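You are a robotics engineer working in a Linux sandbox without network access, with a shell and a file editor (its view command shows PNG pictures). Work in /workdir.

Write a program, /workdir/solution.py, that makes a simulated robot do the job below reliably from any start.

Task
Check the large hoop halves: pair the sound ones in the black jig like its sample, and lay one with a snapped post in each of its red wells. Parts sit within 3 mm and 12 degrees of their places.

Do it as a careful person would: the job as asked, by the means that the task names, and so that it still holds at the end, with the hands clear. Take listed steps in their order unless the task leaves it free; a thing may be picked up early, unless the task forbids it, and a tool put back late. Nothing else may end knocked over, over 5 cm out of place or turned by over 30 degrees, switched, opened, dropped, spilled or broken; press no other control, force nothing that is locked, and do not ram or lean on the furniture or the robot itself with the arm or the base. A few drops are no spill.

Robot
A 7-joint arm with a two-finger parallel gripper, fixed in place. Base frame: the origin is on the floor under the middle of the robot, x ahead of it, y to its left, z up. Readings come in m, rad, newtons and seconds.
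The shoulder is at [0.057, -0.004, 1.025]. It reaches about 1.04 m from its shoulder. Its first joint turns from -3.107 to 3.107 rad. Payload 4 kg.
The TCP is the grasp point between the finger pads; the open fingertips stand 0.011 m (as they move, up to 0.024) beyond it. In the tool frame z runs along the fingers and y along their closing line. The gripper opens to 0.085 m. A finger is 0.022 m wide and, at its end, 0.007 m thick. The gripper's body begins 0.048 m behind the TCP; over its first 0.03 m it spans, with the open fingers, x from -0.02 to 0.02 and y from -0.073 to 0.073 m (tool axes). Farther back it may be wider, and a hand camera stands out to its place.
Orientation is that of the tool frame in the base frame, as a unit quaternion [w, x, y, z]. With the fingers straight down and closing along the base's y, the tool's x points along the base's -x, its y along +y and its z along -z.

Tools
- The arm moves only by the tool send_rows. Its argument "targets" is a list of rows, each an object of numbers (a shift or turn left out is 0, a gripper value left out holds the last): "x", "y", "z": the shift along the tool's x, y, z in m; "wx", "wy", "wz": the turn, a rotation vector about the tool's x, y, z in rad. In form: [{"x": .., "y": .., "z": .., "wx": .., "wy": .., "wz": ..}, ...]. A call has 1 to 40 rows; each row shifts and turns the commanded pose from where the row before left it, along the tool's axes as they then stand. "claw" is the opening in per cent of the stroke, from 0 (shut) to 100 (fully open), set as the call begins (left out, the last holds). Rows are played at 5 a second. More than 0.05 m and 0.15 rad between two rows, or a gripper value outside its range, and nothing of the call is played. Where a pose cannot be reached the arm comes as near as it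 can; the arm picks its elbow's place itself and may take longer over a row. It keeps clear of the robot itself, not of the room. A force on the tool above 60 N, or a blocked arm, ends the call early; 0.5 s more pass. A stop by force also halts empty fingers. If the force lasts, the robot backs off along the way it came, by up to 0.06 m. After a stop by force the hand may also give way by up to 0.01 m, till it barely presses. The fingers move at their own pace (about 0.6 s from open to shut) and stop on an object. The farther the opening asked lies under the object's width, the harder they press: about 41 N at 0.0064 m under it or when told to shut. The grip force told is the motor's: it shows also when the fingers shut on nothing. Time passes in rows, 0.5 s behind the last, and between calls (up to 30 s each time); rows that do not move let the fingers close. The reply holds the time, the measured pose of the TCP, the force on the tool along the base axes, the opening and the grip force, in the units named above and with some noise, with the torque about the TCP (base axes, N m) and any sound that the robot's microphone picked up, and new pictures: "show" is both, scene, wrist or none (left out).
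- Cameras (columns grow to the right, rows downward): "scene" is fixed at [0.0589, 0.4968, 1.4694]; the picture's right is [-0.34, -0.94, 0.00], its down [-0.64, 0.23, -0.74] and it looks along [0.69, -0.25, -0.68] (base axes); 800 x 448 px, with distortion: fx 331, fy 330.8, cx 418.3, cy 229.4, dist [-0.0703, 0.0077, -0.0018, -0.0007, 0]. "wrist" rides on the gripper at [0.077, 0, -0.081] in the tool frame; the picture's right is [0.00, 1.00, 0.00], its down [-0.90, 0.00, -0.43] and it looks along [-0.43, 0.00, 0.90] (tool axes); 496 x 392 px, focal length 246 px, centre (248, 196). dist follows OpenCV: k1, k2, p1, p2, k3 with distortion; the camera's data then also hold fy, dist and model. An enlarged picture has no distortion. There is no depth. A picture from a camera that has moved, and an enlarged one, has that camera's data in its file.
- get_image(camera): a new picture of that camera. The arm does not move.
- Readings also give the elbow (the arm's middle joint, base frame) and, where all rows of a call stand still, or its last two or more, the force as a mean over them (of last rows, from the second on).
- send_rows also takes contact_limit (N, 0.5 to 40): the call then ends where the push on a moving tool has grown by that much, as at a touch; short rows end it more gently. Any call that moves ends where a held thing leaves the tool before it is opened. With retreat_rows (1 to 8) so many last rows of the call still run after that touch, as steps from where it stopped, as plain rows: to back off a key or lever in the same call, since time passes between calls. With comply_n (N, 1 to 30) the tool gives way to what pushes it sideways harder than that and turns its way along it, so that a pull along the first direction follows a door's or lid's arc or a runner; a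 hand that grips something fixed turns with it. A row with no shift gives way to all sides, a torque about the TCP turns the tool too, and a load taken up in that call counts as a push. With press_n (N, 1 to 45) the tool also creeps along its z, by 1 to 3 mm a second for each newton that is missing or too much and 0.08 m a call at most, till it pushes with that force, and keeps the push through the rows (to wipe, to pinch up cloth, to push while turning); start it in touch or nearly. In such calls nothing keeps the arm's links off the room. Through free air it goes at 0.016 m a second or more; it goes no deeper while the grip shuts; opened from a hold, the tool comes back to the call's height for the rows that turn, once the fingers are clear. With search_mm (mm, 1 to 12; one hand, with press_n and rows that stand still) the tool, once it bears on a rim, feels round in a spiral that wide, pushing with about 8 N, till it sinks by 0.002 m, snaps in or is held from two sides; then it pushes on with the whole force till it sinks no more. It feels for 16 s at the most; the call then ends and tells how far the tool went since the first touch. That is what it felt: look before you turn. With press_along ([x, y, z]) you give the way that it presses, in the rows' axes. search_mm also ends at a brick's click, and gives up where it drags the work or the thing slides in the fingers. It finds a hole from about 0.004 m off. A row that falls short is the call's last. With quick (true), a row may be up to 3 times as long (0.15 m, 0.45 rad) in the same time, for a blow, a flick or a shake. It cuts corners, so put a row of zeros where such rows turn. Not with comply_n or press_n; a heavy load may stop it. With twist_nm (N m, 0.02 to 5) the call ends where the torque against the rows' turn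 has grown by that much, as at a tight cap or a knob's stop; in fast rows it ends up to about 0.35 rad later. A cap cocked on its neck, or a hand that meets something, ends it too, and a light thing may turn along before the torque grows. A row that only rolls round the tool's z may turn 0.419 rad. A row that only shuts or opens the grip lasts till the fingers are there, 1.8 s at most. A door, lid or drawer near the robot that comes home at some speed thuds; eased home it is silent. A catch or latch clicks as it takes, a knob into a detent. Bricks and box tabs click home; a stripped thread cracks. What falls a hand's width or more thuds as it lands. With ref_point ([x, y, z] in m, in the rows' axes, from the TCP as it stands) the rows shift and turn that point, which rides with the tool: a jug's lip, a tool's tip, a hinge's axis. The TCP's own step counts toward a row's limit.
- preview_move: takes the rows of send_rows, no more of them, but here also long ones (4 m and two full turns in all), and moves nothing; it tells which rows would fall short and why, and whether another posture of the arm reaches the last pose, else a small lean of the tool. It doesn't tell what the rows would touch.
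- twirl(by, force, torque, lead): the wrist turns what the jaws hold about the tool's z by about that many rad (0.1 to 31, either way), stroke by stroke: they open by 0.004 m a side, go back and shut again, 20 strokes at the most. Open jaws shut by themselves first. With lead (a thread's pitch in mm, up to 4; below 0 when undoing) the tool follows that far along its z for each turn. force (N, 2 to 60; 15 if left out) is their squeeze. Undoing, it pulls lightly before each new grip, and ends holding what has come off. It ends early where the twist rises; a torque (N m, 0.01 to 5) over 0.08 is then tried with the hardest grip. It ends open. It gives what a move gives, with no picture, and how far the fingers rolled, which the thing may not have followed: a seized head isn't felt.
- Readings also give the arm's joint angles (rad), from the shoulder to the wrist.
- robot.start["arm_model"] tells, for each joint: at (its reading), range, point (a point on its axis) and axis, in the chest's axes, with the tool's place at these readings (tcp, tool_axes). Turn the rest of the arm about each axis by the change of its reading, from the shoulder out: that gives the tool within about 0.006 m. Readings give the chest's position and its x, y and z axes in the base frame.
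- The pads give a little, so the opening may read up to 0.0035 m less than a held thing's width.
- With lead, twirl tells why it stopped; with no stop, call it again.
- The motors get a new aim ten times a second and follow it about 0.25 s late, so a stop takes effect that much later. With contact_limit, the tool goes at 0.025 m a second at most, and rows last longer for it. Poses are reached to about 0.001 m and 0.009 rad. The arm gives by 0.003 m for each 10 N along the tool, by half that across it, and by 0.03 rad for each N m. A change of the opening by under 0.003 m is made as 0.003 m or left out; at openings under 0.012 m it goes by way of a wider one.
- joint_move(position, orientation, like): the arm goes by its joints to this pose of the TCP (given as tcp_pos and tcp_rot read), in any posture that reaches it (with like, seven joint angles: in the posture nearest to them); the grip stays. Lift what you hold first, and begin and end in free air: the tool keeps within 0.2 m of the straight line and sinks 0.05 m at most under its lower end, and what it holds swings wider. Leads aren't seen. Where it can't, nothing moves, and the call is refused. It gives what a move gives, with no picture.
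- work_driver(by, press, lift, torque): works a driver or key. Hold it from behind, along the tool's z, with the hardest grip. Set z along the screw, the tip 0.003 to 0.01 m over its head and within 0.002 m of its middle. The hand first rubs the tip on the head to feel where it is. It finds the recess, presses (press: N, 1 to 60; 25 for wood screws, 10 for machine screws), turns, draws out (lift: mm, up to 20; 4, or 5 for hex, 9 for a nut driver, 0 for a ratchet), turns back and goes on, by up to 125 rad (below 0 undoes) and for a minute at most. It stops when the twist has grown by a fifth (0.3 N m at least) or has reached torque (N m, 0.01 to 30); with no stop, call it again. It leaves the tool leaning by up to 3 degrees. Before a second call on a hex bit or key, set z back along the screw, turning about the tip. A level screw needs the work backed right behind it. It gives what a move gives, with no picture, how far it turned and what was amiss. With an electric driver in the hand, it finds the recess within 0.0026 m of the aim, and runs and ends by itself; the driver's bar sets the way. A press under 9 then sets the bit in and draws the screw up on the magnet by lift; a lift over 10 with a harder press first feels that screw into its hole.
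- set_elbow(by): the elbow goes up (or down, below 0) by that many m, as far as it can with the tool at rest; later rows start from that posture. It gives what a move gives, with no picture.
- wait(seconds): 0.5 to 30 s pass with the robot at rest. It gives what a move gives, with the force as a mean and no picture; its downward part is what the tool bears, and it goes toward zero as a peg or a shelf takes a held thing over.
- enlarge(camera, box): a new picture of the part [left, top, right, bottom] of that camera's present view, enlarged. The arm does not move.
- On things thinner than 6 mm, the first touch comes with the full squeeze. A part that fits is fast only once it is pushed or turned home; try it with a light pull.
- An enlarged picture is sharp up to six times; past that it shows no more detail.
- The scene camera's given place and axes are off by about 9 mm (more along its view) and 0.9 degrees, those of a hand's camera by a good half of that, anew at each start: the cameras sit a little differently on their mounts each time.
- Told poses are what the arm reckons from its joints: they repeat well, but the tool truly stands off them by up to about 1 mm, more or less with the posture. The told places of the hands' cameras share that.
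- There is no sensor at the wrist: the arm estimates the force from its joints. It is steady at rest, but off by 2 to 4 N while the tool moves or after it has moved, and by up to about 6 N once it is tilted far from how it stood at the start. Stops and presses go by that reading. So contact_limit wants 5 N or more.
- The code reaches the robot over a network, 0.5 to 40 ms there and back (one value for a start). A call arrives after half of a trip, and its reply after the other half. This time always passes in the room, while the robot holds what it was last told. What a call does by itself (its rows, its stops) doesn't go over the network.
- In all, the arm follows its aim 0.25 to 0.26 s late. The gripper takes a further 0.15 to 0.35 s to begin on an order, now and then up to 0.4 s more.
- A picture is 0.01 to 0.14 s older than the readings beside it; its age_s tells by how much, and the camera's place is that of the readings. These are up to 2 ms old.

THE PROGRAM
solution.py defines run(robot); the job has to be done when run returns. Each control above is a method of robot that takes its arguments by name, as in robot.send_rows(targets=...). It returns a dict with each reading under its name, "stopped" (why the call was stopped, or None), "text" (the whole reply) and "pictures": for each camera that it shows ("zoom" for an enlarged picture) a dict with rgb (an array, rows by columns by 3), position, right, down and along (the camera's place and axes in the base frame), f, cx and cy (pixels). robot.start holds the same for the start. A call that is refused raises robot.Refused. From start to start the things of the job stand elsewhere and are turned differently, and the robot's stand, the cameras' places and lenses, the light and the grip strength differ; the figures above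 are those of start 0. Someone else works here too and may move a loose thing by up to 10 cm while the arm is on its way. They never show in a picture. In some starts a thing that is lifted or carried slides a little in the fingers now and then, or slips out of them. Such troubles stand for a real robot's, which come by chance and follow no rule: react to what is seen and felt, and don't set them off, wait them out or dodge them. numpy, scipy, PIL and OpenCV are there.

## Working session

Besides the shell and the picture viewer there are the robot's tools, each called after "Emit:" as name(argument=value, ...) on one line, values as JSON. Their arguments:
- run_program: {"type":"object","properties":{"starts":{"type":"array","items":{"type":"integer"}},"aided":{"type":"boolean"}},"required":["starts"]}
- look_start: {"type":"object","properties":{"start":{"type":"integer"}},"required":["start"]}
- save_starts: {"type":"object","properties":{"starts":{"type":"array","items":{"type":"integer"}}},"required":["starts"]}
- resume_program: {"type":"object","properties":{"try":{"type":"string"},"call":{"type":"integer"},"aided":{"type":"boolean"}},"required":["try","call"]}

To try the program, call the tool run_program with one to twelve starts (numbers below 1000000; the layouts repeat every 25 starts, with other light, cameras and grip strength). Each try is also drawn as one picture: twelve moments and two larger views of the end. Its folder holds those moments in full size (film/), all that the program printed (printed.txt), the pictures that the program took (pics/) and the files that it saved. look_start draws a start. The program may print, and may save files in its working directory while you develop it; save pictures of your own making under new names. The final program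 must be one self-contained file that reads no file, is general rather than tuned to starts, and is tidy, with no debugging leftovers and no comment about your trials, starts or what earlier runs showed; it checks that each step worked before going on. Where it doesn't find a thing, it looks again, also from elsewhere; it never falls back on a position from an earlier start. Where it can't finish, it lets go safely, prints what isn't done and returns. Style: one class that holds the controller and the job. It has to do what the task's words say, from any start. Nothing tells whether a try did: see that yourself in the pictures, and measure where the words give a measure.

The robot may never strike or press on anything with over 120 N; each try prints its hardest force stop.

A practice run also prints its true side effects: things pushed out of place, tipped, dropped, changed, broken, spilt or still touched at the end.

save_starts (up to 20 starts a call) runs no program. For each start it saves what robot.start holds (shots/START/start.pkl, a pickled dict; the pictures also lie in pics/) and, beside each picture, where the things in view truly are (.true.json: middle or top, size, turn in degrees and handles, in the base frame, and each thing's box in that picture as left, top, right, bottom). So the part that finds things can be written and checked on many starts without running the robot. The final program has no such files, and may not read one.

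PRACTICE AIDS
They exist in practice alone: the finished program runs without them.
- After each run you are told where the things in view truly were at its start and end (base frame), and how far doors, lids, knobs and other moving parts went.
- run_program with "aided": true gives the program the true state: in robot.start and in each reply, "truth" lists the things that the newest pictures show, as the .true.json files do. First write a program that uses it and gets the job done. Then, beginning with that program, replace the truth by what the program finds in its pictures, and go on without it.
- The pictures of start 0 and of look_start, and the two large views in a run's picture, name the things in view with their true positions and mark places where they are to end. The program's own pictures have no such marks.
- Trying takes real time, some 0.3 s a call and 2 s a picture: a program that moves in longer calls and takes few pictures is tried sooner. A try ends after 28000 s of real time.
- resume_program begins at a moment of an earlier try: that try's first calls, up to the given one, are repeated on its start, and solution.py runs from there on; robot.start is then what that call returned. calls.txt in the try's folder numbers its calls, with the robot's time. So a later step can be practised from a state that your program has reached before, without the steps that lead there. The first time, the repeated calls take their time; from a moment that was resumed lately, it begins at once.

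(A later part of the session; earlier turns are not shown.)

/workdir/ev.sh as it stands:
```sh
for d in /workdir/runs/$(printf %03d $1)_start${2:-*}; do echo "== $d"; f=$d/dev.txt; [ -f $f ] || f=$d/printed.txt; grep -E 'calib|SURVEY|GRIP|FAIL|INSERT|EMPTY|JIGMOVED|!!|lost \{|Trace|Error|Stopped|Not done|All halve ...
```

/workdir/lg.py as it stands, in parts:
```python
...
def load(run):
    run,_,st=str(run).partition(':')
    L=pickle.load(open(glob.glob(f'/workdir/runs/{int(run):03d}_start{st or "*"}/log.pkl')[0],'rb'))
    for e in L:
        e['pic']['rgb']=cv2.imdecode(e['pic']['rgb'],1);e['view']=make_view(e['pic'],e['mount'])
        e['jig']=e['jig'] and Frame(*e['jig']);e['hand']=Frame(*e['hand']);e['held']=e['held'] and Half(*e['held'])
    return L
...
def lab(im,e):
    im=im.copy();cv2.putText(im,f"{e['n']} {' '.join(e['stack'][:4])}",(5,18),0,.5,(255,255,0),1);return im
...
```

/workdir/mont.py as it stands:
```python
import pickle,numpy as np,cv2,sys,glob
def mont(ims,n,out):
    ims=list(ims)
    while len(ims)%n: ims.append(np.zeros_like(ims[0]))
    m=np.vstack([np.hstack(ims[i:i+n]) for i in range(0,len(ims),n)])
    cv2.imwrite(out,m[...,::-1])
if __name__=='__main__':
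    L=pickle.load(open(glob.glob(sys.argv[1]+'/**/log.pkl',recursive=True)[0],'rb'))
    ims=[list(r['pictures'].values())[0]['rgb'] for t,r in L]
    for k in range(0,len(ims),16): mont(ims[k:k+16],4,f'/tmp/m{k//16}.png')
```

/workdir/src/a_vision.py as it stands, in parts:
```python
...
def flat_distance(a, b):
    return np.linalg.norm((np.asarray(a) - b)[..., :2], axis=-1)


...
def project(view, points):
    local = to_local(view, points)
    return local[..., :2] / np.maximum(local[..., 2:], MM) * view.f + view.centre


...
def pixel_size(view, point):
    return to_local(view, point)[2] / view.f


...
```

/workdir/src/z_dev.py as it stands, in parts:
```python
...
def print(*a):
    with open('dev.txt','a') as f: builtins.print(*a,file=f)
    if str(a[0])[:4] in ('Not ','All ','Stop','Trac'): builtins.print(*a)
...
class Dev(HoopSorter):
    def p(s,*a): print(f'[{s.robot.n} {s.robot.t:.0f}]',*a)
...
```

Emit:
run_program(starts=[9,10,11,12,13,14,15,16,17,18,19], aided=true)

```text
start 9: the program ran to its end; ended at 2895 s after 2186 calls; force stops 0; side effects: none; picture: runs/013_start9/film.png
truly, at the start (base frame, m): black pairing jig middle [0.675, 0.05, 0.767], turned -90.0 degrees; post half middle [0.519, 0.244, 0.764], turned 85.0 degrees; beaded catch half middle [0.55, 0.152, 0.764], turned 40.0 degrees; post half middle [0.562, 0.297, 0.764], turned -158.0 degrees; broken hoop half middle [0.523, 0.365, 0.764], turned 116.0 degrees; beaded catch half middle [0.571, 0.219, 0.764], turned -163.0 degrees; post half middle [0.638, 0.253, 0.764], turned -77.0 degrees; post half middle [0.678, 0.353, 0.764], turned 14.0 degrees; beaded catch half middle [0.579, -0.22, 0.764], turned -116.0 degrees; post half middle [0.52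, -0.057, 0.764], turned -16.0 degrees; beaded catch half middle [0.518, -0.147, 0.764], turned -147.0 degrees; post half middle [0.653, -0.188, 0.764], turned 174.0 degrees; beaded catch half middle [0.846, -0.155, 0.764], turned -106.0 degrees; broken hoop half middle [0.633, -0.301, 0.764], turned 141.0 degrees; post half middle [0.52, 0.049, 0.764], turned -12.0 degrees; beaded catch half middle [0.594, -0.165, 0.764], turned 71.0 degrees
truly, at the end (base frame, m): black pairing jig middle [0.675, 0.05, 0.767], turned -90.0 degrees; post half middle [0.646, 0.057, 0.77], turned -91.0 degrees; beaded catch half middle [0.693, 0.046, 0.77], turned -89.0 degrees; post half middle [0.694, 0.008, 0.77], turned -91.0 degrees; broken hoop half middle [0.695, -0.055, 0.771], turned -90.0 degrees; beaded catch half middle [0.645, 0.096, 0.77], turned -90.0 degrees; post half middle [0.646, 0.108, 0.77], turned -92.0 degrees; beaded catch half middle [0.645, 0.046, 0.77], turned -89.0 degrees; post half middle [0.646, 0.007, 0.77], turned -92.0 degrees; beaded catch half middle [0.645, 0.146, 0.77], turned -89.0 degrees; post half middle [0.694, 0.107, 0.77], turned -91.0 degrees; beaded catch half middle [0.693, 0.096, 0.77], turned -90.0 degrees; post half middle [0.646, 0.158, 0.77], turned -90.0 degrees; beaded catch half middle [0.794, -0.165, 0.769], turned -25.0 degrees; broken hoop half middle [0.645, -0.055, 0.771], turned -91.0 degrees; post half middle [0.693, 0.057, 0.77], turned -91.0 degrees
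Not done: 1 of the catch halves not in place.

start 10: the program ran to its end; ended at 622 s after 372 calls; force stops 0; side effects: none; picture: runs/013_start10/film.png
truly, at the start (base frame, m): black pairing jig middle [0.575, 0.15, 0.767], turned -90.0 degrees; beaded catch half middle [0.465, 0.268, 0.764], turned 143.0 degrees; post half middle [0.471, 0.188, 0.764], turned 75.0 degrees; beaded catch half middle [0.471, 0.109, 0.764], turned -99.0 degrees; post half middle [0.423, 0.037, 0.764], turned 81.0 degrees; beaded catch half middle [0.622, -0.066, 0.764], turned -84.0 degrees; post half middle [0.697, -0.037, 0.764], turned -47.0 degrees; beaded catch half middle [0.488, -0.217, 0.764], turned 104.0 degrees; broken hoop half middle [0.457, -0.038, 0.764], turned 92.0 degrees; post half middle [0.513, -0.028, 0.764], turned 140.0 degrees; beaded catch half middle [0.514, -0.17, 0.764], turned 62.0 degrees
truly, at the end (base frame, m): black pairing jig middle [0.575, 0.15, 0.767], turned -90.0 degrees; post half middle [0.594, 0.107, 0.77], turned -92.0 degrees; beaded catch half middle [0.593, 0.146, 0.77], turned -89.0 degrees; post half middle [0.594, 0.157, 0.77], turned -91.0 degrees; broken hoop half middle [0.548, 0.045, 0.771], turned -90.0 degrees; beaded catch half middle [0.593, 0.196, 0.77], turned -89.0 degrees; post half middle [0.546, 0.207, 0.77], turned -91.0 degrees; post half middle [0.546, 0.107, 0.77], turned -92.0 degrees; beaded catch half middle [0.545, 0.146, 0.77], turned -89.0 degrees; post half middle [0.546, 0.257, 0.77], turned -92.0 degrees; beaded catch half middle [0.545, 0.196, 0.77], turned -89.0 degrees; post half middle [0.546, 0.158, 0.77], turned -90.0 degrees; beaded catch half middle [0.544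, 0.245, 0.77], turned -89.0 degrees; broken hoop half middle [0.597, 0.046, 0.771], turned -90.0 degrees; post half middle [0.594, 0.208, 0.77], turned -91.0 degrees; magnifying glass middle [0.695, 0.27, 0.769], turned 105.0 degrees
truly, parts that move: samples drawer slides from 0 (shut) to 105 (open) mm: 0 at the start, 0 to 0 on the way, 0 at the end; plated drawer slides from 0 (shut) to 105 (open) mm: 0 at the start, 0 to 0 on the way, 0 at the end; gold drawer slides from 0 (shut) to 105 (open) mm: 0 at the start, 0 to 0 on the way, 0 at the end; recast drawer slides from 0 (shut) to 105 (open) mm: 0 at the start, 0 to 0 on the way, 0 at the end; tweezers leaf turns from 0 (shut) to 6 (open) degrees: -0 at the start, -0 to -0 on the way, -0 at the end
All halves are in place.

start 11: the program ran to its end; ended at 725 s after 461 calls; force stops 0; side effects: none; picture: runs/013_start11/film.png
truly, at the start (base frame, m): black pairing jig middle [0.675, -0.05, 0.767], turned -90.0 degrees; post half middle [0.512, 0.225, 0.764], turned 120.0 degrees; beaded catch half middle [0.65, 0.143, 0.764], turned 69.0 degrees; post half middle [0.546, 0.066, 0.764], turned -46.0 degrees; broken hoop half middle [0.547, 0.14, 0.764], turned -117.0 degrees; beaded catch half middle [0.556, -0.008, 0.764], turned -176.0 degrees; post half middle [0.627, 0.324, 0.764], turned -147.0 degrees; beaded catch half middle [0.568, -0.101, 0.764], turned 122.0 degrees; post half middle [0.697, 0.257, 0.764], turned -17.0 degrees; beaded catch half middle [0.552, -0.356, 0.764], turned -117.0 degrees; post half middle [0.579, -0.187, 0.764], turned -162.0 degrees; beaded catch half middle [0.712, -0.371, 0.764], turned 111.0 degrees; post half middle [0.767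, -0.313, 0.764], turned 44.0 degrees; beaded catch half middle [0.502, -0.15, 0.764], turned 177.0 degrees; post half middle [0.575, -0.282, 0.764], turned -169.0 degrees; beaded catch half middle [0.697, -0.26, 0.764], turned 66.0 degrees
truly, at the end (base frame, m): black pairing jig middle [0.675, -0.05, 0.767], turned -90.0 degrees; post half middle [0.646, 0.058, 0.77], turned -91.0 degrees; beaded catch half middle [0.645, 0.045, 0.77], turned -89.0 degrees; post half middle [0.694, 0.007, 0.77], turned -91.0 degrees; broken hoop half middle [0.695, -0.155, 0.771], turned -91.0 degrees; beaded catch half middle [0.692, -0.054, 0.77], turned -91.0 degrees; post half middle [0.646, 0.007, 0.77], turned -91.0 degrees; post half middle [0.646, -0.043, 0.77], turned -92.0 degrees; beaded catch half middle [0.645, -0.004, 0.77], turned -90.0 degrees; post half middle [0.694, -0.042, 0.77], turned -92.0 degrees; post half middle [0.645, -0.093, 0.77], turned -91.0 degrees; beaded catch half middle [0.692, -0.004, 0.77], turned -89.0 degrees; broken hoop half middle [0.646, -0.155, 0.771], turned -90.0 degrees; post half middle [0.693, -0.093, 0.77], turned -92.0 degrees; beaded catch half middle [0.645, -0.055, 0.77], turned -89.0 degrees; magnifying glass middle [0.795, 0.07, 0.769], turned 105.0 degrees
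All halves are in place.

start 12: the program ran to its end; ended at 726 s after 447 calls; force stops 0; side effects: none; picture: runs/013_start12/film.png
truly, at the start (base frame, m): black pairing jig middle [0.675, 0.05, 0.767], turned -90.0 degrees; post half middle [0.488, 0.072, 0.764], turned 32.0 degrees; beaded catch half middle [0.627, 0.317, 0.764], turned -1.0 degrees; post half middle [0.619, 0.391, 0.764], turned -97.0 degrees; broken hoop half middle [0.537, 0.307, 0.764], turned -165.0 degrees; beaded catch half middle [0.504, -0.063, 0.764], turned 29.0 degrees; post half middle [0.712, 0.309, 0.764], turned 177.0 degrees; beaded catch half middle [0.602, 0.449, 0.764], turned 96.0 degrees; post half middle [0.652, 0.236, 0.764], turned 26.0 degrees; beaded catch half middle [0.796, -0.171, 0.764], turned 172.0 degrees; post half middle [0.553, -0.005, 0.764], turned 91.0 degrees; beaded catch half middle [0.503, 0.122, 0.764], turned -97.0 degrees; post half middle [0.647, -0.2, 0.764], turned -167.0 degrees; beaded catch half middle [0.533, -0.269, 0.764], turned 55.0 degrees; broken hoop half middle [0.877, -0.126, 0.764], turned -94.0 degrees; post half middle [0.55, -0.163, 0.764], turned -132.0 degrees
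truly, at the end (base frame, m): black pairing jig middle [0.675, 0.05, 0.767], turned -90.0 degrees; post half middle [0.645, 0.157, 0.77], turned -91.0 degrees; beaded catch half middle [0.645, 0.096, 0.77], turned -90.0 degrees; post half middle [0.645, 0.058, 0.77], turned -91.0 degrees; broken hoop half middle [0.694, -0.055, 0.771], turned -90.0 degrees; beaded catch half middle [0.692, 0.096, 0.77], turned -89.0 degrees; post half middle [0.646, 0.008, 0.77], turned -90.0 degrees; beaded catch half middle [0.644, 0.046, 0.77], turned -90.0 degrees; post half middle [0.646, 0.107, 0.77], turned -91.0 degrees; beaded catch half middle [0.645, -0.004, 0.77], turned -89.0 degrees; post half middle [0.693, 0.108, 0.77], turned -90.0 degrees; beaded catch half middle [0.644, 0.146, 0.77], turned -89.0 degrees; post half middle [0.694, 0.008, 0.77], turned -91.0 degrees; beaded catch half middle [0.693, -0.004, 0.77], turned -90.0 degrees; broken hoop half middle [0.646, -0.055, 0.771], turned -91.0 degrees; post half middle [0.693, 0.058, 0.77], turned -91.0 degrees
All halves are in place.

start 13: the program ran to its end; ended at 708 s after 437 calls; force stops 0; side effects: none; picture: runs/013_start13/film.png
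truly, at the start (base frame, m): black pairing jig middle [0.675, -0.05, 0.767], turned -90.0 degrees; post half middle [0.553, -0.259, 0.764], turned 131.0 degrees; beaded catch half middle [0.559, -0.016, 0.764], turned -35.0 degrees; post half middle [0.582, 0.175, 0.764], turned 29.0 degrees; broken hoop half middle [0.567, 0.229, 0.764], turned -148.0 degrees; beaded catch half middle [0.644, 0.252, 0.764], turned -46.0 degrees; post half middle [0.524, 0.144, 0.764], turned 28.0 degrees; beaded catch half middle [0.584, 0.118, 0.764], turned -137.0 degrees; post half middle [0.511, 0.005, 0.764], turned 27.0 degrees; beaded catch half middle [0.705, 0.239, 0.764], turned -79.0 degrees; post half middle [0.513, -0.171, 0.764], turned 86.0 degrees; beaded catch half middle [0.611, -0.309, 0.764], turned -140.0 degrees; post half middle [0.673, -0.358, 0.764], turned -140.0 degrees; beaded catch half middle [0.611, -0.228, 0.764], turned 41.0 degrees; broken hoop half middle [0.758, -0.225, 0.764], turned 175.0 degrees; post half middle [0.568, -0.111, 0.764], turned -135.0 degrees
truly, at the end (base frame, m): black pairing jig middle [0.675, -0.05, 0.767], turned -90.0 degrees; post half middle [0.693, -0.043, 0.77], turned -91.0 degrees; beaded catch half middle [0.693, -0.005, 0.77], turned -89.0 degrees; post half middle [0.694, -0.093, 0.77], turned -92.0 degrees; broken hoop half middle [0.695, -0.155, 0.771], turned -91.0 degrees; beaded catch half middle [0.645, -0.005, 0.77], turned -90.0 degrees; post half middle [0.646, 0.007, 0.77], turned -92.0 degrees; beaded catch half middle [0.692, -0.054, 0.77], turned -89.0 degrees; post half middle [0.646, -0.093, 0.77], turned -92.0 degrees; beaded catch half middle [0.645, -0.105, 0.77], turned -90.0 degrees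; post half middle [0.646, 0.058, 0.77], turned -91.0 degrees; beaded catch half middle [0.645, 0.046, 0.77], turned -90.0 degrees; post half middle [0.645, -0.043, 0.77], turned -91.0 degrees; beaded catch half middle [0.693, -0.106, 0.77], turned -90.0 degrees; broken hoop half middle [0.645, -0.155, 0.771], turned -90.0 degrees; post half middle [0.694, 0.007, 0.77], turned -90.0 degrees
All halves are in place.

start 14: the program ran to its end; ended at 588 s after 369 calls; force stops 0; side effects: none; picture: runs/013_start14/film.png
truly, at the start (base frame, m): black pairing jig middle [0.725, -0.05, 0.767], turned -90.0 degrees; post half middle [0.612, -0.12, 0.764], turned -128.0 degrees; beaded catch half middle [0.613, 0.062, 0.764], turned -13.0 degrees; post half middle [0.631, -0.062, 0.764], turned -159.0 degrees; broken hoop half middle [0.627, 0.158, 0.764], turned 98.0 degrees; beaded catch half middle [0.598, 0.286, 0.764], turned 107.0 degrees; post half middle [0.754, 0.129, 0.764], turned -180.0 degrees; beaded catch half middle [0.696, 0.253, 0.764], turned -139.0 degrees; post half middle [0.723, 0.183, 0.764], turned -158.0 degrees; beaded catch half middle [0.707, 0.126, 0.764], turned -132.0 degrees; post half middle [0.78, -0.285, 0.764], turned 59.0 degrees; beaded catch half middle [0.688, -0.327, 0.764], turned 44.0 degrees; post half middle [0.683, -0.228, 0.764], turned 149.0 degrees; beaded catch half middle [0.566, -0.186, 0.764], turned 74.0 degrees; broken hoop half middle [0.648, -0.412, 0.764], turned 22.0 degrees; post half middle [0.634, -0.246, 0.764], turned -157.0 degrees
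truly, at the end (base frame, m): black pairing jig middle [0.725, -0.05, 0.767], turned -90.0 degrees; post half middle [0.743, 0.008, 0.77], turned -91.0 degrees; beaded catch half middle [0.742, -0.005, 0.77], turned -90.0 degrees; post half middle [0.743, -0.042, 0.77], turned -91.0 degrees; broken hoop half middle [0.745, -0.155, 0.771], turned -89.0 degrees; beaded catch half middle [0.742, -0.055, 0.77], turned -90.0 degrees; post half middle [0.695, -0.043, 0.77], turned -92.0 degrees; beaded catch half middle [0.694, 0.045, 0.77], turned -89.0 degrees; post half middle [0.695, 0.007, 0.77], turned -91.0 degrees; beaded catch half middle [0.694, -0.055, 0.77], turned -90.0 degrees; post half middle [0.696, -0.093, 0.77], turned -91.0 degrees; beaded catch half middle [0.695, -0.005, 0.77], turned -90.0 degrees; post half middle [0.695, 0.057, 0.77], turned -91.0 degrees; beaded catch half middle [0.742, -0.104, 0.77], turned -89.0 degrees; broken hoop half middle [0.696, -0.155, 0.771], turned -91.0 degrees; post half middle [0.743, -0.092, 0.77], turned -91.0 degrees
All halves are in place.

start 15: the program ran to its end; ended at 550 s after 345 calls; force stops 0; side effects: none; picture: runs/013_start15/film.png
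truly, at the start (base frame, m): black pairing jig middle [0.625, -0.1, 0.767], turned -90.0 degrees; post half middle [0.531, -0.096, 0.764], turned 116.0 degrees; beaded catch half middle [0.453, 0.035, 0.764], turned 14.0 degrees; post half middle [0.62, 0.092, 0.764], turned -114.0 degrees; broken hoop half middle [0.553, 0.113, 0.764], turned 116.0 degrees; beaded catch half middle [0.567, 0.069, 0.764], turned 111.0 degrees; post half middle [0.466, -0.045, 0.764], turned 150.0 degrees; beaded catch half middle [0.512, -0.042, 0.764], turned -173.0 degrees; post half middle [0.498, 0.05, 0.764], turned 168.0 degrees; beaded catch half middle [0.568, -0.323, 0.764], turned -125.0 degrees; post half middle [0.509, -0.313, 0.764], turned -33.0 degrees; post half middle [0.47, -0.123, 0.764], turned 0.0 degrees; beaded catch half middle [0.492, -0.19, 0.764], turned -142.0 degrees; lid middle [0.755, 0.23, 0.811], turned 94.0 degrees; packing box middle [0.755, 0.23, 0.786], turned 94.0 degrees; magnifying glass middle [0.745, 0.02, 0.769], turned 105.0 degrees
truly, at the end (base frame, m): black pairing jig middle [0.625, -0.1, 0.767], turned -90.0 degrees; post half middle [0.644, -0.142, 0.77], turned -90.0 degrees; beaded catch half middle [0.643, -0.055, 0.77], turned -90.0 degrees; post half middle [0.595, -0.093, 0.77], turned -91.0 degrees; beaded catch half middle [0.594, -0.004, 0.77], turned -90.0 degrees; post half middle [0.595, 0.008, 0.77], turned -91.0 degrees; post half middle [0.643, -0.092, 0.77], turned -91.0 degrees; beaded catch half middle [0.596, -0.054, 0.77], turned -89.0 degrees; post half middle [0.596, -0.142, 0.77], turned -91.0 degrees; beaded catch half middle [0.594, -0.104, 0.77], turned -89.0 degrees; post half middle [0.596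, -0.043, 0.77], turned -90.0 degrees; broken hoop half middle [0.596, -0.205, 0.771], turned -91.0 degrees; post half middle [0.644, -0.043, 0.77], turned -92.0 degrees; beaded catch half middle [0.642, -0.104, 0.77], turned -89.0 degrees; magnifying glass middle [0.745, 0.02, 0.769], turned 105.0 degrees; broken parts tray middle [0.76, -0.185, 0.77], turned 86.0 degrees
All halves are in place.

start 16: the program ran to its end; ended at 990 s after 667 calls; force stops 0; side effects: none; picture: runs/013_start16/film.png
truly, at the start (base frame, m): black pairing jig middle [0.675, 0.0, 0.767], turned -90.0 degrees; post half middle [0.502, 0.257, 0.764], turned -7.0 degrees; beaded catch half middle [0.564, 0.071, 0.764], turned -108.0 degrees; post half middle [0.691, 0.252, 0.764], turned -107.0 degrees; broken hoop half middle [0.515, 0.116, 0.764], turned 26.0 degrees; beaded catch half middle [0.607, 0.264, 0.764], turned 170.0 degrees; post half middle [0.573, 0.147, 0.764], turned -180.0 degrees; beaded catch half middle [0.562, 0.362, 0.764], turned 112.0 degrees; post half middle [0.652, 0.301, 0.764], turned -161.0 degrees; beaded catch half middle [0.71, -0.179, 0.764], turned 97.0 degrees; post half middle [0.571, 0.193, 0.764], turned -82.0 degrees; beaded catch half middle [0.548, -0.301, 0.764], turned 135.0 degrees; post half middle [0.684, -0.362, 0.764], turned 155.0 degrees; beaded catch half middle [0.727, -0.227, 0.764], turned -18.0 degrees; broken hoop half middle [0.827, -0.24, 0.764], turned -59.0 degrees; post half middle [0.598, -0.33, 0.764], turned 14.0 degrees
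truly, at the end (base frame, m): black pairing jig middle [0.675, 0.0, 0.767], turned -90.0 degrees; post half middle [0.694, 0.057, 0.77], turned -91.0 degrees; beaded catch half middle [0.693, 0.045, 0.77], turned -89.0 degrees; post half middle [0.646, 0.008, 0.77], turned -91.0 degrees; broken hoop half middle [0.695, -0.106, 0.771], turned -91.0 degrees; beaded catch half middle [0.693, -0.054, 0.77], turned -89.0 degrees; post half middle [0.693, 0.008, 0.77], turned -91.0 degrees; beaded catch half middle [0.644, 0.095, 0.77], turned -90.0 degrees; post half middle [0.646, 0.058, 0.77], turned -91.0 degrees; beaded catch half middle [0.644, -0.004, 0.77], turned -90.0 degrees; post half middle [0.694, -0.043, 0.77], turned -91.0 degrees; beaded catch half middle [0.693, -0.004, 0.77], turned -90.0 degrees; post half middle [0.646, -0.042, 0.77], turned -91.0 degrees; beaded catch half middle [0.645, -0.054, 0.77], turned -89.0 degrees; broken hoop half middle [0.645, -0.106, 0.771], turned -91.0 degrees; post half middle [0.646, 0.107, 0.77], turned -92.0 degrees
All halves are in place.

start 17: the program ran to its end; ended at 607 s after 380 calls; force stops 0; side effects: none; picture: runs/013_start17/film.png
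truly, at the start (base frame, m): black pairing jig middle [0.675, 0.0, 0.767], turned -90.0 degrees; post half middle [0.551, 0.095, 0.764], turned 3.0 degrees; beaded catch half middle [0.55, 0.198, 0.764], turned 74.0 degrees; post half middle [0.494, -0.03, 0.764], turned -113.0 degrees; broken hoop half middle [0.588, -0.138, 0.764], turned 6.0 degrees; post half middle [0.547, 0.316, 0.764], turned -173.0 degrees; beaded catch half middle [0.507, 0.266, 0.764], turned -167.0 degrees; post half middle [0.66, 0.28, 0.764], turned 24.0 degrees; beaded catch half middle [0.672, 0.186, 0.764], turned 89.0 degrees; post half middle [0.525, 0.018, 0.764], turned 174.0 degrees; post half middle [0.7, -0.217, 0.764], turned -149.0 degrees; beaded catch half middle [0.67, -0.389, 0.764], turned -61.0 degrees; broken hoop half middle [0.631, -0.25, 0.764], turned -90.0 degrees; post half middle [0.512, -0.226, 0.764], turned -29.0 degrees; beaded catch half middle [0.719, -0.168, 0.764], turned -91.0 degrees; broken parts tray middle [0.81, -0.085, 0.77], turned 86.0 degrees
truly, at the end (base frame, m): black pairing jig middle [0.675, 0.0, 0.767], turned -90.0 degrees; post half middle [0.693, 0.007, 0.77], turned -92.0 degrees; beaded catch half middle [0.693, 0.045, 0.77], turned -90.0 degrees; post half middle [0.645, 0.058, 0.77], turned -91.0 degrees; beaded catch half middle [0.644, 0.096, 0.77], turned -90.0 degrees; post half middle [0.645, 0.108, 0.77], turned -91.0 degrees; beaded catch half middle [0.693, -0.005, 0.77], turned -90.0 degrees; post half middle [0.646, 0.007, 0.77], turned -92.0 degrees; post half middle [0.693, 0.057, 0.77], turned -91.0 degrees; beaded catch half middle [0.645, -0.054, 0.77], turned -89.0 degrees; post half middle [0.646,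 -0.043, 0.77], turned -90.0 degrees; beaded catch half middle [0.644, 0.045, 0.77], turned -90.0 degrees; broken hoop half middle [0.646, -0.105, 0.771], turned -91.0 degrees; post half middle [0.694, -0.043, 0.77], turned -92.0 degrees; beaded catch half middle [0.644, -0.004, 0.77], turned -91.0 degrees; magnifying glass middle [0.795, 0.12, 0.769], turned 105.0 degrees
All halves are in place.

start 18: the program ran to its end; ended at 737 s after 464 calls; force stops 0; side effects: none; picture: runs/013_start18/film.png
truly, at the start (base frame, m): black pairing jig middle [0.725, -0.1, 0.767], turned -90.0 degrees; post half middle [0.726, 0.074, 0.764], turned -174.0 degrees; beaded catch half middle [0.619, -0.054, 0.764], turned -1.0 degrees; post half middle [0.624, 0.228, 0.764], turned -24.0 degrees; broken hoop half middle [0.681, 0.125, 0.764], turned 136.0 degrees; beaded catch half middle [0.571, -0.017, 0.764], turned 47.0 degrees; post half middle [0.575, -0.145, 0.764], turned -167.0 degrees; beaded catch half middle [0.627, -0.103, 0.764], turned 29.0 degrees; post half middle [0.596, 0.13, 0.764], turned 70.0 degrees; beaded catch half middle [0.662, -0.463, 0.764], turned 142.0 degrees; post half middle [0.662, -0.348, 0.764], turned 60.0 degrees; beaded catch half middle [0.785, -0.318, 0.764], turned -126.0 degrees; post half middle [0.547, -0.088, 0.764], turned 130.0 degrees; beaded catch half middle [0.627, -0.005, 0.764], turned 5.0 degrees; broken hoop half middle [0.617, -0.233, 0.764], turned 161.0 degrees; post half middle [0.557, -0.332, 0.764], turned 98.0 degrees
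truly, at the end (base frame, m): black pairing jig middle [0.725, -0.1, 0.767], turned -90.0 degrees; post half middle [0.695, -0.092, 0.77], turned -91.0 degrees; beaded catch half middle [0.743, -0.154, 0.77], turned -89.0 degrees; post half middle [0.696, -0.043, 0.77], turned -92.0 degrees; broken hoop half middle [0.696, -0.204, 0.771], turned -89.0 degrees; beaded catch half middle [0.743, -0.055, 0.77], turned -89.0 degrees; post half middle [0.744, -0.092, 0.77], turned -91.0 degrees; beaded catch half middle [0.695, -0.005, 0.77], turned -88.0 degrees; post half middle [0.744, -0.143, 0.77], turned -91.0 degrees; beaded catch half middle [0.695, -0.054, 0.77], turned -90.0 degrees; post half middle [0.696, -0.142, 0.77], turned -91.0 degrees; beaded catch half middle [0.694, -0.104, 0.77], turned -90.0 degrees; post half middle [0.743, -0.043, 0.77], turned -91.0 degrees; beaded catch half middle [0.743, -0.104, 0.77], turned -90.0 degrees; broken hoop half middle [0.745, -0.204, 0.771], turned -90.0 degrees; post half middle [0.696, 0.008, 0.77], turned -90.0 degrees
All halves are in place.

start 19: the program ran to its end; ended at 595 s after 372 calls; force stops 0; side effects: none; picture: runs/013_start19/film.png
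truly, at the start (base frame, m): black pairing jig middle [0.725, -0.05, 0.767], turned -90.0 degrees; post half middle [0.617, 0.168, 0.764], turned 65.0 degrees; beaded catch half middle [0.616, 0.118, 0.764], turned -125.0 degrees; post half middle [0.622, -0.112, 0.764], turned 13.0 degrees; broken hoop half middle [0.605, 0.265, 0.764], turned 15.0 degrees; beaded catch half middle [0.556, 0.308, 0.764], turned 122.0 degrees; post half middle [0.604, -0.019, 0.764], turned 19.0 degrees; beaded catch half middle [0.541, 0.11, 0.764], turned 89.0 degrees; post half middle [0.587, 0.038, 0.764], turned 145.0 degrees; beaded catch half middle [0.575, -0.401, 0.764], turned -55.0 degrees; post half middle [0.601, -0.178, 0.764], turned -48.0 degrees; beaded catch half middle [0.532, -0.149, 0.764], turned -131.0 degrees; post half middle [0.635, -0.245, 0.764], turned -82.0 degrees; beaded catch half middle [0.726, -0.295, 0.764], turned -94.0 degrees; broken hoop half middle [0.767, -0.373, 0.764], turned 148.0 degrees; post half middle [0.717, -0.25, 0.764], turned -141.0 degrees
truly, at the end (base frame, m): black pairing jig middle [0.725, -0.05, 0.767], turned -90.0 degrees; post half middle [0.696, -0.043, 0.77], turned -92.0 degrees; beaded catch half middle [0.695, -0.005, 0.77], turned -90.0 degrees; post half middle [0.695, 0.057, 0.77], turned -91.0 degrees; broken hoop half middle [0.745, -0.156, 0.771], turned -91.0 degrees; beaded catch half middle [0.743, -0.055, 0.77], turned -90.0 degrees; post half middle [0.744, -0.043, 0.77], turned -92.0 degrees; beaded catch half middle [0.694, 0.045, 0.77], turned -88.0 degrees; post half middle [0.743, 0.007, 0.77], turned -91.0 degrees; beaded catch half middle [0.695, -0.055, 0.77], turned -90.0 degrees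; post half middle [0.744, -0.093, 0.77], turned -92.0 degrees; beaded catch half middle [0.743, -0.105, 0.77], turned -91.0 degrees; post half middle [0.695, 0.007, 0.77], turned -91.0 degrees; beaded catch half middle [0.695, -0.104, 0.77], turned -89.0 degrees; broken hoop half middle [0.696, -0.156, 0.771], turned -89.0 degrees; post half middle [0.695, -0.092, 0.77], turned -91.0 degrees
All halves are in place.
```

```bash
cd /workdir && N=34 W=210 sh ev.sh 13 9; for s in 10 11 12 13 14 15 16 17 18 19; do N=60 W=170 sh ev.sh 13 $s | grep -v GRIP | grep -v "All halves"; done
```

```text
== /workdir/runs/013_start9
[8 35] calib True [ 0.0073 -0.0002  0.0008  0.0043  0.01   -0.0052] [0.6748 0.05   0.7597] -89.96
[40 64] SURVEY {'post': 7, 'broken': 2, 'catch': 7}  [0.77, 0.89, 0.9, 0.94]
[45 72]  PICKFAIL 0.038 0.1 z 23.4
[75 103] SURVEY {'post': 7, 'broken': 2, 'catch': 7}  [0.76, 0.89, 0.9, 0.93]
[92 131]  INSERT True 2 8 [0.16 0.06 0.31] -0.2 [-0.9, 0.0, -0.3]
[112 160]  GRIP (1.5, array([ 0.08, -0.  ,  0.  ]), 0.019) r 0.523
   !! 192 send_rows ['stopped in row 18: the held thing left the tool; the commanded pose is now the measured one'] [0.6442, 0.158, 0.804] 0.0224 [0.072, 0.97, -0.407, 1.182, 0.384, 1.061, 1.299]
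[192 295]  RELEASE-EMPTY 0.0224 0.1 [0.6442 0.158  0.78  ]
[223 334] SURVEY {'post': 4, 'broken': 2, 'catch': 4}  [0.89, 0.89, 0.9, 0.91]
[225 338]  GRIP (1, array([ 1.5, -0. ,  0. ]), 0.038) r 0.606
[267 392] SURVEY {'post': 4, 'broken': 2, 'catch': 4}  [0.89, 0.89, 0.91, 0.91]
[330 498]  INSERT True 2 10 [ 0.45  0.38 -0.44] -0.1 [-0.8, 1.8, 1.4]
[349 530]  GRIP (2.55, array([0.65, 0.55, 0.  ]), 0.019) r 0.76
[390 596]  GRIP (2.55, array([-0.19,  0.55,  0.  ]), 0.019) r 0.8
   !! 398 send_rows ['stopped in row 5: the held thing left the tool; the commanded pose is now the measured one'] [0.7099, -0.1498, 0.8181] 0.0 [-0.218, 0.792, 0.019, 1.646, -0.106, 0.148, 0.105]
[398 609]  RELEASE-EMPTY 0.0 18.7 [ 0.7223 -0.1526  0.7977]
[462 692] SURVEY {'post': 0, 'broken': 2, 'catch': 0}  [0.91, 0.96]
[527 772] SURVEY {'post': 0, 'broken': 2, 'catch': 0}  [0.9, 0.91]
[589 854] SURVEY {'post': 0, 'broken': 2, 'catch': 0}  [0.9, 0.91]
[649 934] SURVEY {'post': 0, 'broken': 2, 'catch': 0}  [0.9, 0.91]
[710 1015] SURVEY {'post': 0, 'broken': 2, 'catch': 0}  [0.9, 0.91]
[773 1095] SURVEY {'post': 0, 'broken': 2, 'catch': 0}  [0.89, 0.91]
[834 1174] SURVEY {'post': 0, 'broken': 2, 'catch': 0}  [0.9, 0.91]
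[897 1253] SURVEY {'post': 0, 'broken': 2, 'catch': 0}  [0.89, 0.91]
[924 1305]  HELDFAIL [-0.08  0.03] -8.3 0.77 0.0281 align None 781.4 | T broken [0.646, -0.055, 0.782] -98.0 0
[992 1396] SURVEY {'post': 0, 'broken': 1, 'catch': 0}  [0.91]
[1057 1479] SURVEY {'post': 0, 'broken': 1, 'catch': 0}  [0.91]
[1124 1562] SURVEY {'post': 0, 'broken': 1, 'catch': 0}  [0.91]
[1191 1646] SURVEY {'post': 0, 'broken': 1, 'catch': 0}  [0.91]
[1255 1725] SURVEY {'post': 0, 'broken': 1, 'catch': 0}  [0.91]
[1320 1803] SURVEY {'post': 0, 'broken': 1, 'catch': 0}  [0.91]
[1386 1884] SURVEY {'post': 0, 'broken': 1, 'catch': 0}  [0.91]
[1450 1963] SURVEY {'post': 0, 'broken': 1, 'catch': 0}  [0.91]
[1534 2071] SURVEY {'post': 0, 'broken': 0, 'catch': 0}  []
== /workdir/runs/013_start10
[8 35] calib True [-0.001  -0.0013  0.0036  0.0084  0.0117 -0.0062] [0.5756 0.1501 0.7594] -89.18
[33 54] SURVEY {'post': 7, 'broken': 2, 'catch': 7}  [0.83, 0.84, 0.86, 0.86]
== /workdir/runs/013_start11
[8 34] calib True [0.001  0.0001 0.0023 0.0035 0.0028 0.011 ] [ 0.6751 -0.0503  0.7605] -89.93
[33 53] SURVEY {'post': 7, 'broken': 2, 'catch': 7}  [0.87, 0.87, 0.91, 0.91]
[157 264]  HELDFAIL [0.56 0.29] -4.6 0.69 0.0313 align [0.48 0.48] 781.4 | T beaded [0.644, 0.046, 0.781] -94.0 1
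[195 314] SURVEY {'post': 3, 'broken': 2, 'catch': 4}  [0.89, 0.9, 0.91, 0.99]
[356 589]  PICKFAIL 0.0192 0.0 z 27.8
[396 638] SURVEY {'post': 0, 'broken': 1, 'catch': 0}  [1.0]
== /workdir/runs/013_start12
[8 34] calib True [-0.0004  0.0008  0.0088 -0.0032 -0.0001 -0.0052] [0.6747 0.0503 0.76  ] -90.15
[32 52] SURVEY {'post': 7, 'broken': 2, 'catch': 7}  [0.73, 0.86, 0.87, 0.91]
   !! 46 send_rows ['out of reach, approached as far as the arm can: row 1 (row 1: joint 6 at its end (1 is at the shoulder); short by 0.013 m and 0.0 rad)'] [0.5603, 0.2
[307 536]  HELDFAIL [-1.57  0.14] -0.8 0.7 0.0312 align [-0.48  0.6 ] 780.4 | T beaded [0.644, -0.006, 0.781] -91.0 1
[350 589] SURVEY {'post': 0, 'broken': 2, 'catch': 1}  [0.7, 0.93, 1.0]
== /workdir/runs/013_start13
[8 34] calib True [-0.0002 -0.0006  0.0034 -0.002  -0.0021  0.0021] [ 0.675  -0.0498  0.76  ] -90.03
[36 63] SURVEY {'post': 7, 'broken': 2, 'catch': 7}  [0.86, 0.87, 0.89, 0.9]
[143 250]  HELDFAIL [-0.68 -0.26] -5.7 0.69 0.0284 align [ 0.12 -0.36] 780.2 | T post h [0.694, -0.094, 0.78] -97.0 0
[174 294] SURVEY {'post': 5, 'broken': 2, 'catch': 5}  [0.87, 0.87, 0.87, 0.91]
== /workdir/runs/013_start14
[8 34] calib True [0.0012 0.0018 0.012  0.0068 0.0026 0.0072] [ 0.7241 -0.0508  0.7585] -90.14
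[35 53] SURVEY {'post': 7, 'broken': 2, 'catch': 7}  [0.87, 0.9, 0.91, 0.91]
== /workdir/runs/013_start15
[12 41] calib True [ 0.0055 -0.0018  0.0081  0.0023 -0.0068 -0.0003] [ 0.6249 -0.1002  0.7597] -89.93
[36 59] SURVEY {'post': 7, 'broken': 2, 'catch': 7}  [0.9, 0.9, 0.96, 0.96]
== /workdir/runs/013_start16
[8 34] calib True [ 0.0014 -0.0054  0.0072  0.002  -0.0001  0.0032] [ 0.675  -0.0004  0.7603] -90.11
[31 52] SURVEY {'post': 7, 'broken': 2, 'catch': 7}  [0.89, 0.89, 0.9, 0.9]
[112 187]  HELDFAIL [-0.14 -0.46] -5.3 0.78 0.0312 align [-0.36  0.24] 781.6 | T beaded [0.693, -0.055, 0.782] -95.0 1
[146 230] SURVEY {'post': 4, 'broken': 2, 'catch': 5}  [0.89, 0.9, 0.9, 0.91]
[172 280]  HELDFAIL [-0.03 -0.03] -4.8 0.74 0.0284 align [-0.24 -0.6 ] 780.3 | T post h [0.646, 0.107, 0.78] -96.0 0
[209 324] SURVEY {'post': 4, 'broken': 2, 'catch': 4}  [0.89, 0.89, 0.9, 0.91]
[231 361]  INSERT True 4 12 [-0.18 -0.01 -0.03] -0.2 [1.0, 1.9, 1.5]
[243 385]  HELDFAIL [0.49 0.41] -4.8 0.59 0.0312 align [-0.84 -0.24] 780.6 | T beaded [0.644, 0.095, 0.78] -96.0 3
[279 435] SURVEY {'post': 3, 'broken': 2, 'catch': 4}  [0.89, 0.9, 0.91, 0.91]
   !! 316 send_rows ['stopped in row 6: the held thing left the tool; the commanded pose is now the measured one'] [0.6491, -0.09, 0.8131] 0.0232 [-0.161, 0.895, -0.014, 
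[316 502]  RELEASE-EMPTY 0.0232 0.0 [ 0.6491 -0.09    0.7891]
[354 546] SURVEY {'post': 2, 'broken': 2, 'catch': 3}  [0.9, 0.91, 0.91, 0.94]
[362 560]  RELEASE-EMPTY 0.03 17.4 [ 0.6511 -0.1204  0.7714]
[364 564]  PICKFAIL 0.0368 0.0 z 29.4
[399 605] SURVEY {'post': 2, 'broken': 2, 'catch': 3}  [0.89, 0.89, 0.91, 0.94]
[407 621]  RELEASE-EMPTY 0.032 23.0 [ 0.6527 -0.1199  0.7703]
[409 624]  PICKFAIL 0.0364 0.0 z 29.1
[443 666] SURVEY {'post': 2, 'broken': 2, 'catch': 3}  [0.89, 0.9, 0.91, 0.96]
[492 727] SURVEY {'post': 2, 'broken': 2, 'catch': 3}  [0.89, 0.9, 0.91, 0.94]
== /workdir/runs/013_start17
[8 34] calib True [-0.0028 -0.     -0.0059 -0.0013 -0.0051 -0.0025] [ 0.6752 -0.      0.7601] -90.08
[36 54] SURVEY {'post': 7, 'broken': 2, 'catch': 7}  [0.81, 0.89, 0.89, 0.9]
[247 415]  INSERT True 4 10 [-0.49 -0.12  0.11] -0.1 [-0.8, -1.3, 0.1]
== /workdir/runs/013_start18
[8 34] calib True [ 0.0008 -0.0011  0.008  -0.0015 -0.0001  0.0043] [ 0.7248 -0.0994  0.7598] -90.01
[41 63] SURVEY {'post': 7, 'broken': 2, 'catch': 7}  [0.87, 0.89, 0.9, 0.91]
   !! 165 send_rows ['stopped in row 6: the held thing left the tool; the commanded pose is now the measured one'] [0.6491, -0.0775, 0.8123] 0.0244 [-0.148, 0.894, -0.03,
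[165 280]  RELEASE-EMPTY 0.0244 0.1 [ 0.6491 -0.0775  0.7883]
[202 321] SURVEY {'post': 3, 'broken': 2, 'catch': 4}  [0.89, 0.91, 0.93, 0.93]
[227 366]  HELDFAIL [ 0.2  -0.33] -9.0 0.76 0.028 align [0.24 0.24] 780.9 | T post h [0.695, -0.042, 0.781] -100.0 1
   !! 229 send_rows ['stopped in row 3: the held thing left the tool; the commanded pose is now the measured one'] [0.6237, 0.2286, 0.7876] 0.0216 [0.3, 0.967, -0.178, 1.
[229 370]  RELEASE-EMPTY 0.0216 0.0 [0.6237 0.2285 0.7636]
[264 413] SURVEY {'post': 3, 'broken': 2, 'catch': 3}  [0.91, 0.91, 0.91, 0.93]
== /workdir/runs/013_start19
[8 34] calib True [-0.0011 -0.0002  0.0056  0.0012 -0.01   -0.0054] [ 0.725  -0.0501  0.7603] -90.01
[31 52] SURVEY {'post': 7, 'broken': 2, 'catch': 7}  [0.87, 0.9, 0.91, 0.91]
```

```bash
cd /workdir && cat > t7.py <<'E'
from lg import *
ims=[]
for e in load('13:9'):
    if 388<=e['n']<=600 and e['truth']:
        T=[t for t in e['truth'] if 'beaded' in t['name'] and flat_distance(t['centre'],[.8,-.16,0])<.07]
        if T and (e['cam']=='zoom' or e['n']<440):
            if e['n']<470: print(e['n'],e['stack'],[(t['centre'],t['yaw'],t['tilt']) for t in T])
            ims.append(lab(e['view'].rgb,e))
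print(T or '')
mont(ims[:9],3,'/tmp/m.png')
E
python3 t7.py; grep -E '^\[39[0-9] ' runs/013_start9/dev.txt
```

```text
388 ['check_seats', 'check_seats', 'put'] [([0.846, -0.155, 0.764], -106.0, 0)]
390 ['read', 'read', 'look_at'] [([0.846, -0.155, 0.764], -106.0, 0)]
392 ['free_spot'] [([0.846, -0.155, 0.764], -106.0, 0)]
395 ['pick', 'pick'] [([0.846, -0.155, 0.764], -106.0, 0)]
401 ['locate_jig', 'locate_jig', 'inspect_jig', 'inspect_jig'] [([0.794, -0.165, 0.769], -25.0, 90)]
403 ['check_seats', 'check_seats', 'inspect_jig', 'inspect_jig'] [([0.794, -0.165, 0.769], -25.0, 90)]
405 ['check_seats', 'check_seats', 'inspect_jig', 'inspect_jig'] [([0.794, -0.165, 0.769], -25.0, 90)]
407 ['check_seats', 'check_seats', 'inspect_jig', 'inspect_jig'] [([0.794, -0.165, 0.769], -25.0, 90)]
409 ['check_seats', 'check_seats', 'inspect_jig', 'inspect_jig'] [([0.794, -0.165, 0.769], -25.0, 90)]
411 ['check_seats', 'check_seats', 'inspect_jig', 'inspect_jig'] [([0.794, -0.165, 0.769], -25.0, 90)]
413 ['check_seats', 'check_seats', 'inspect_jig', 'inspect_jig'] [([0.794, -0.165, 0.769], -25.0, 90)]
415 ['check_seats', 'check_seats', 'inspect_jig', 'inspect_jig'] [([0.794, -0.165, 0.769], -25.0, 90)]
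417 ['check_seats', 'check_seats', 'inspect_jig', 'inspect_jig'] [([0.794, -0.165, 0.769], -25.0, 90)]
419 ['check_seats', 'check_seats', 'inspect_jig', 'inspect_jig'] [([0.794, -0.165, 0.769], -25.0, 90)]
421 ['check_seats', 'check_seats', 'inspect_jig', 'inspect_jig'] [([0.794, -0.165, 0.769], -25.0, 90)]
423 ['check_seats', 'check_seats', 'inspect_jig', 'inspect_jig'] [([0.794, -0.165, 0.769], -25.0, 90)]
425 ['check_seats', 'check_seats', 'inspect_jig', 'inspect_jig'] [([0.794, -0.165, 0.769], -25.0, 90)]
427 ['check_seats', 'check_seats', 'inspect_jig', 'inspect_jig'] [([0.794, -0.165, 0.769], -25.0, 90)]
429 ['check_seats', 'check_seats', 'inspect_jig', 'inspect_jig'] [([0.794, -0.165, 0.769], -25.0, 90)]
430 ['sweep', 'survey', 'survey'] [([0.794, -0.165, 0.769], -25.0, 90)]
431 ['read', 'read', 'sweep', 'survey', 'survey'] [([0.794, -0.165, 0.769], -25.0, 90)]
432 ['sweep', 'survey', 'survey'] [([0.794, -0.165, 0.769], -25.0, 90)]
433 ['read', 'read', 'sweep', 'survey', 'survey'] [([0.794, -0.165, 0.769], -25.0, 90)]
434 ['sweep', 'survey', 'survey'] [([0.794, -0.165, 0.769], -25.0, 90)]
435 ['read', 'read', 'sweep', 'survey', 'survey'] [([0.794, -0.165, 0.769], -25.0, 90)]
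436 ['read', 'read', 'sweep', 'survey', 'survey'] [([0.794, -0.165, 0.769], -25.0, 90)]
437 ['sweep', 'survey', 'survey'] [([0.794, -0.165, 0.769], -25.0, 90)]
438 ['read', 'read', 'sweep', 'survey', 'survey'] [([0.794, -0.165, 0.769], -25.0, 90)]
439 ['read', 'read', 'sweep', 'survey', 'survey'] [([0.794, -0.165, 0.769], -25.0, 90)]
441 ['read', 'read', 'sweep', 'survey', 'survey'] [([0.794, -0.165, 0.769], -25.0, 90)]
443 ['read', 'read', 'sweep', 'survey', 'survey'] [([0.794, -0.165, 0.769], -25.0, 90)]
446 ['read', 'read', 'sweep', 'survey', 'survey'] [([0.794, -0.165, 0.769], -25.0, 90)]
449 ['read', 'read', 'sweep', 'survey', 'survey'] [([0.794, -0.165, 0.769], -25.0, 90)]
451 ['read', 'read', 'sweep', 'survey', 'survey'] [([0.794, -0.165, 0.769], -25.0, 90)]
453 ['read', 'read', 'sweep', 'survey', 'survey'] [([0.794, -0.165, 0.769], -25.0, 90)]
455 ['read', 'read', 'sweep', 'survey', 'survey'] [([0.794, -0.165, 0.769], -25.0, 90)]
456 ['read', 'read', 'sweep', 'survey', 'survey'] [([0.794, -0.165, 0.769], -25.0, 90)]
458 ['read', 'read', 'sweep', 'survey', 'survey'] [([0.794, -0.165, 0.769], -25.0, 90)]
459 ['read', 'read', 'sweep', 'survey', 'survey'] [([0.794, -0.165, 0.769], -25.0, 90)]
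460 ['read', 'read', 'sweep', 'survey', 'survey'] [([0.794, -0.165, 0.769], -25.0, 90)]
462 ['read', 'read', 'sweep', 'survey', 'survey'] [([0.794, -0.165, 0.769], -25.0, 90)]
465 ['check_seats', 'check_seats', 'inspect_jig', 'inspect_jig'] [([0.794, -0.165, 0.769], -25.0, 90)]
467 ['check_seats', 'check_seats', 'inspect_jig', 'inspect_jig'] [([0.794, -0.165, 0.769], -25.0, 90)]
469 ['check_seats', 'check_seats', 'inspect_jig', 'inspect_jig'] [([0.794, -0.165, 0.769], -25.0, 90)]
[{'name': 'beaded catch half', 'centre': [0.794, -0.165, 0.769], 'size': [0.019, 0.03, 0.008], 'yaw': -25.0, 'tilt': 90, 'foot_top_z': [0.754, 0.784]}]
[390 596]  read catch [ 844.2 -156.1  763.4] yaw -106.0 sc 1.00 | T beaded [0.846, -0.155, 0.764] -106.0 0
[390 596]  GRIP (2.55, array([-0.19,  0.55,  0.  ]), 0.019) r 0.8
[397 607]  pick 0.0046 22.3 z 9.3
[398 609]  RELEASE-EMPTY 0.0 18.7 [ 0.7223 -0.1526  0.7977]
[399 610]  drift [-0.28  0.21 -0.19] -13.0
```

View /tmp/m.png

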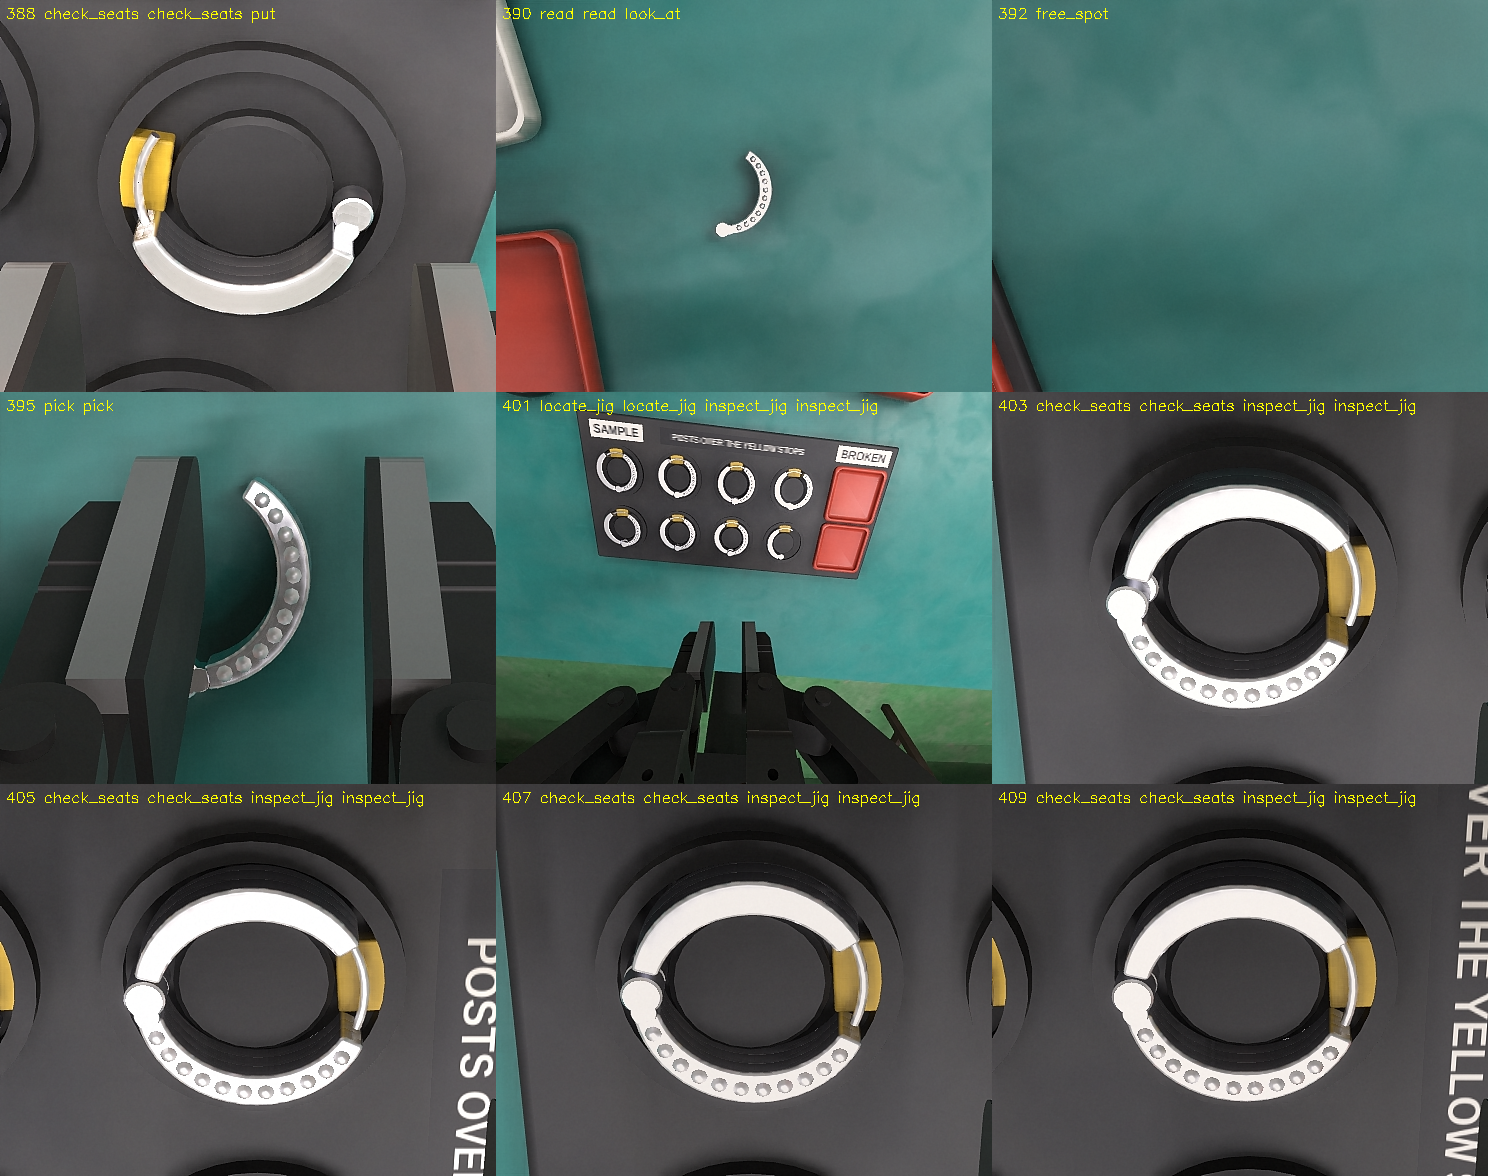

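```bash
cd /workdir && cat > t7.py <<'E'
from lg import *
ims=[];P=np.array([.794,-.165,.767])
for e in load('13:9'):
    if 430<=e['n']<=530:
        v=e['view'];p=project(v,P)
        if 20<p[0]<476 and 20<p[1]<372:
            r=.03/pixel_size(v,P);M=np.array([[196/r,0,248-p[0]*196/r],[0,196/r,196-p[1]*196/r]])
            ims.append(lab(cv2.warpAffine(v.rgb,M,(496,392),flags=cv2.INTER_CUBIC),e))
mont(ims[:9],3,'/tmp/m.png')
E
python3 t7.py
```

```text
(no output)
```

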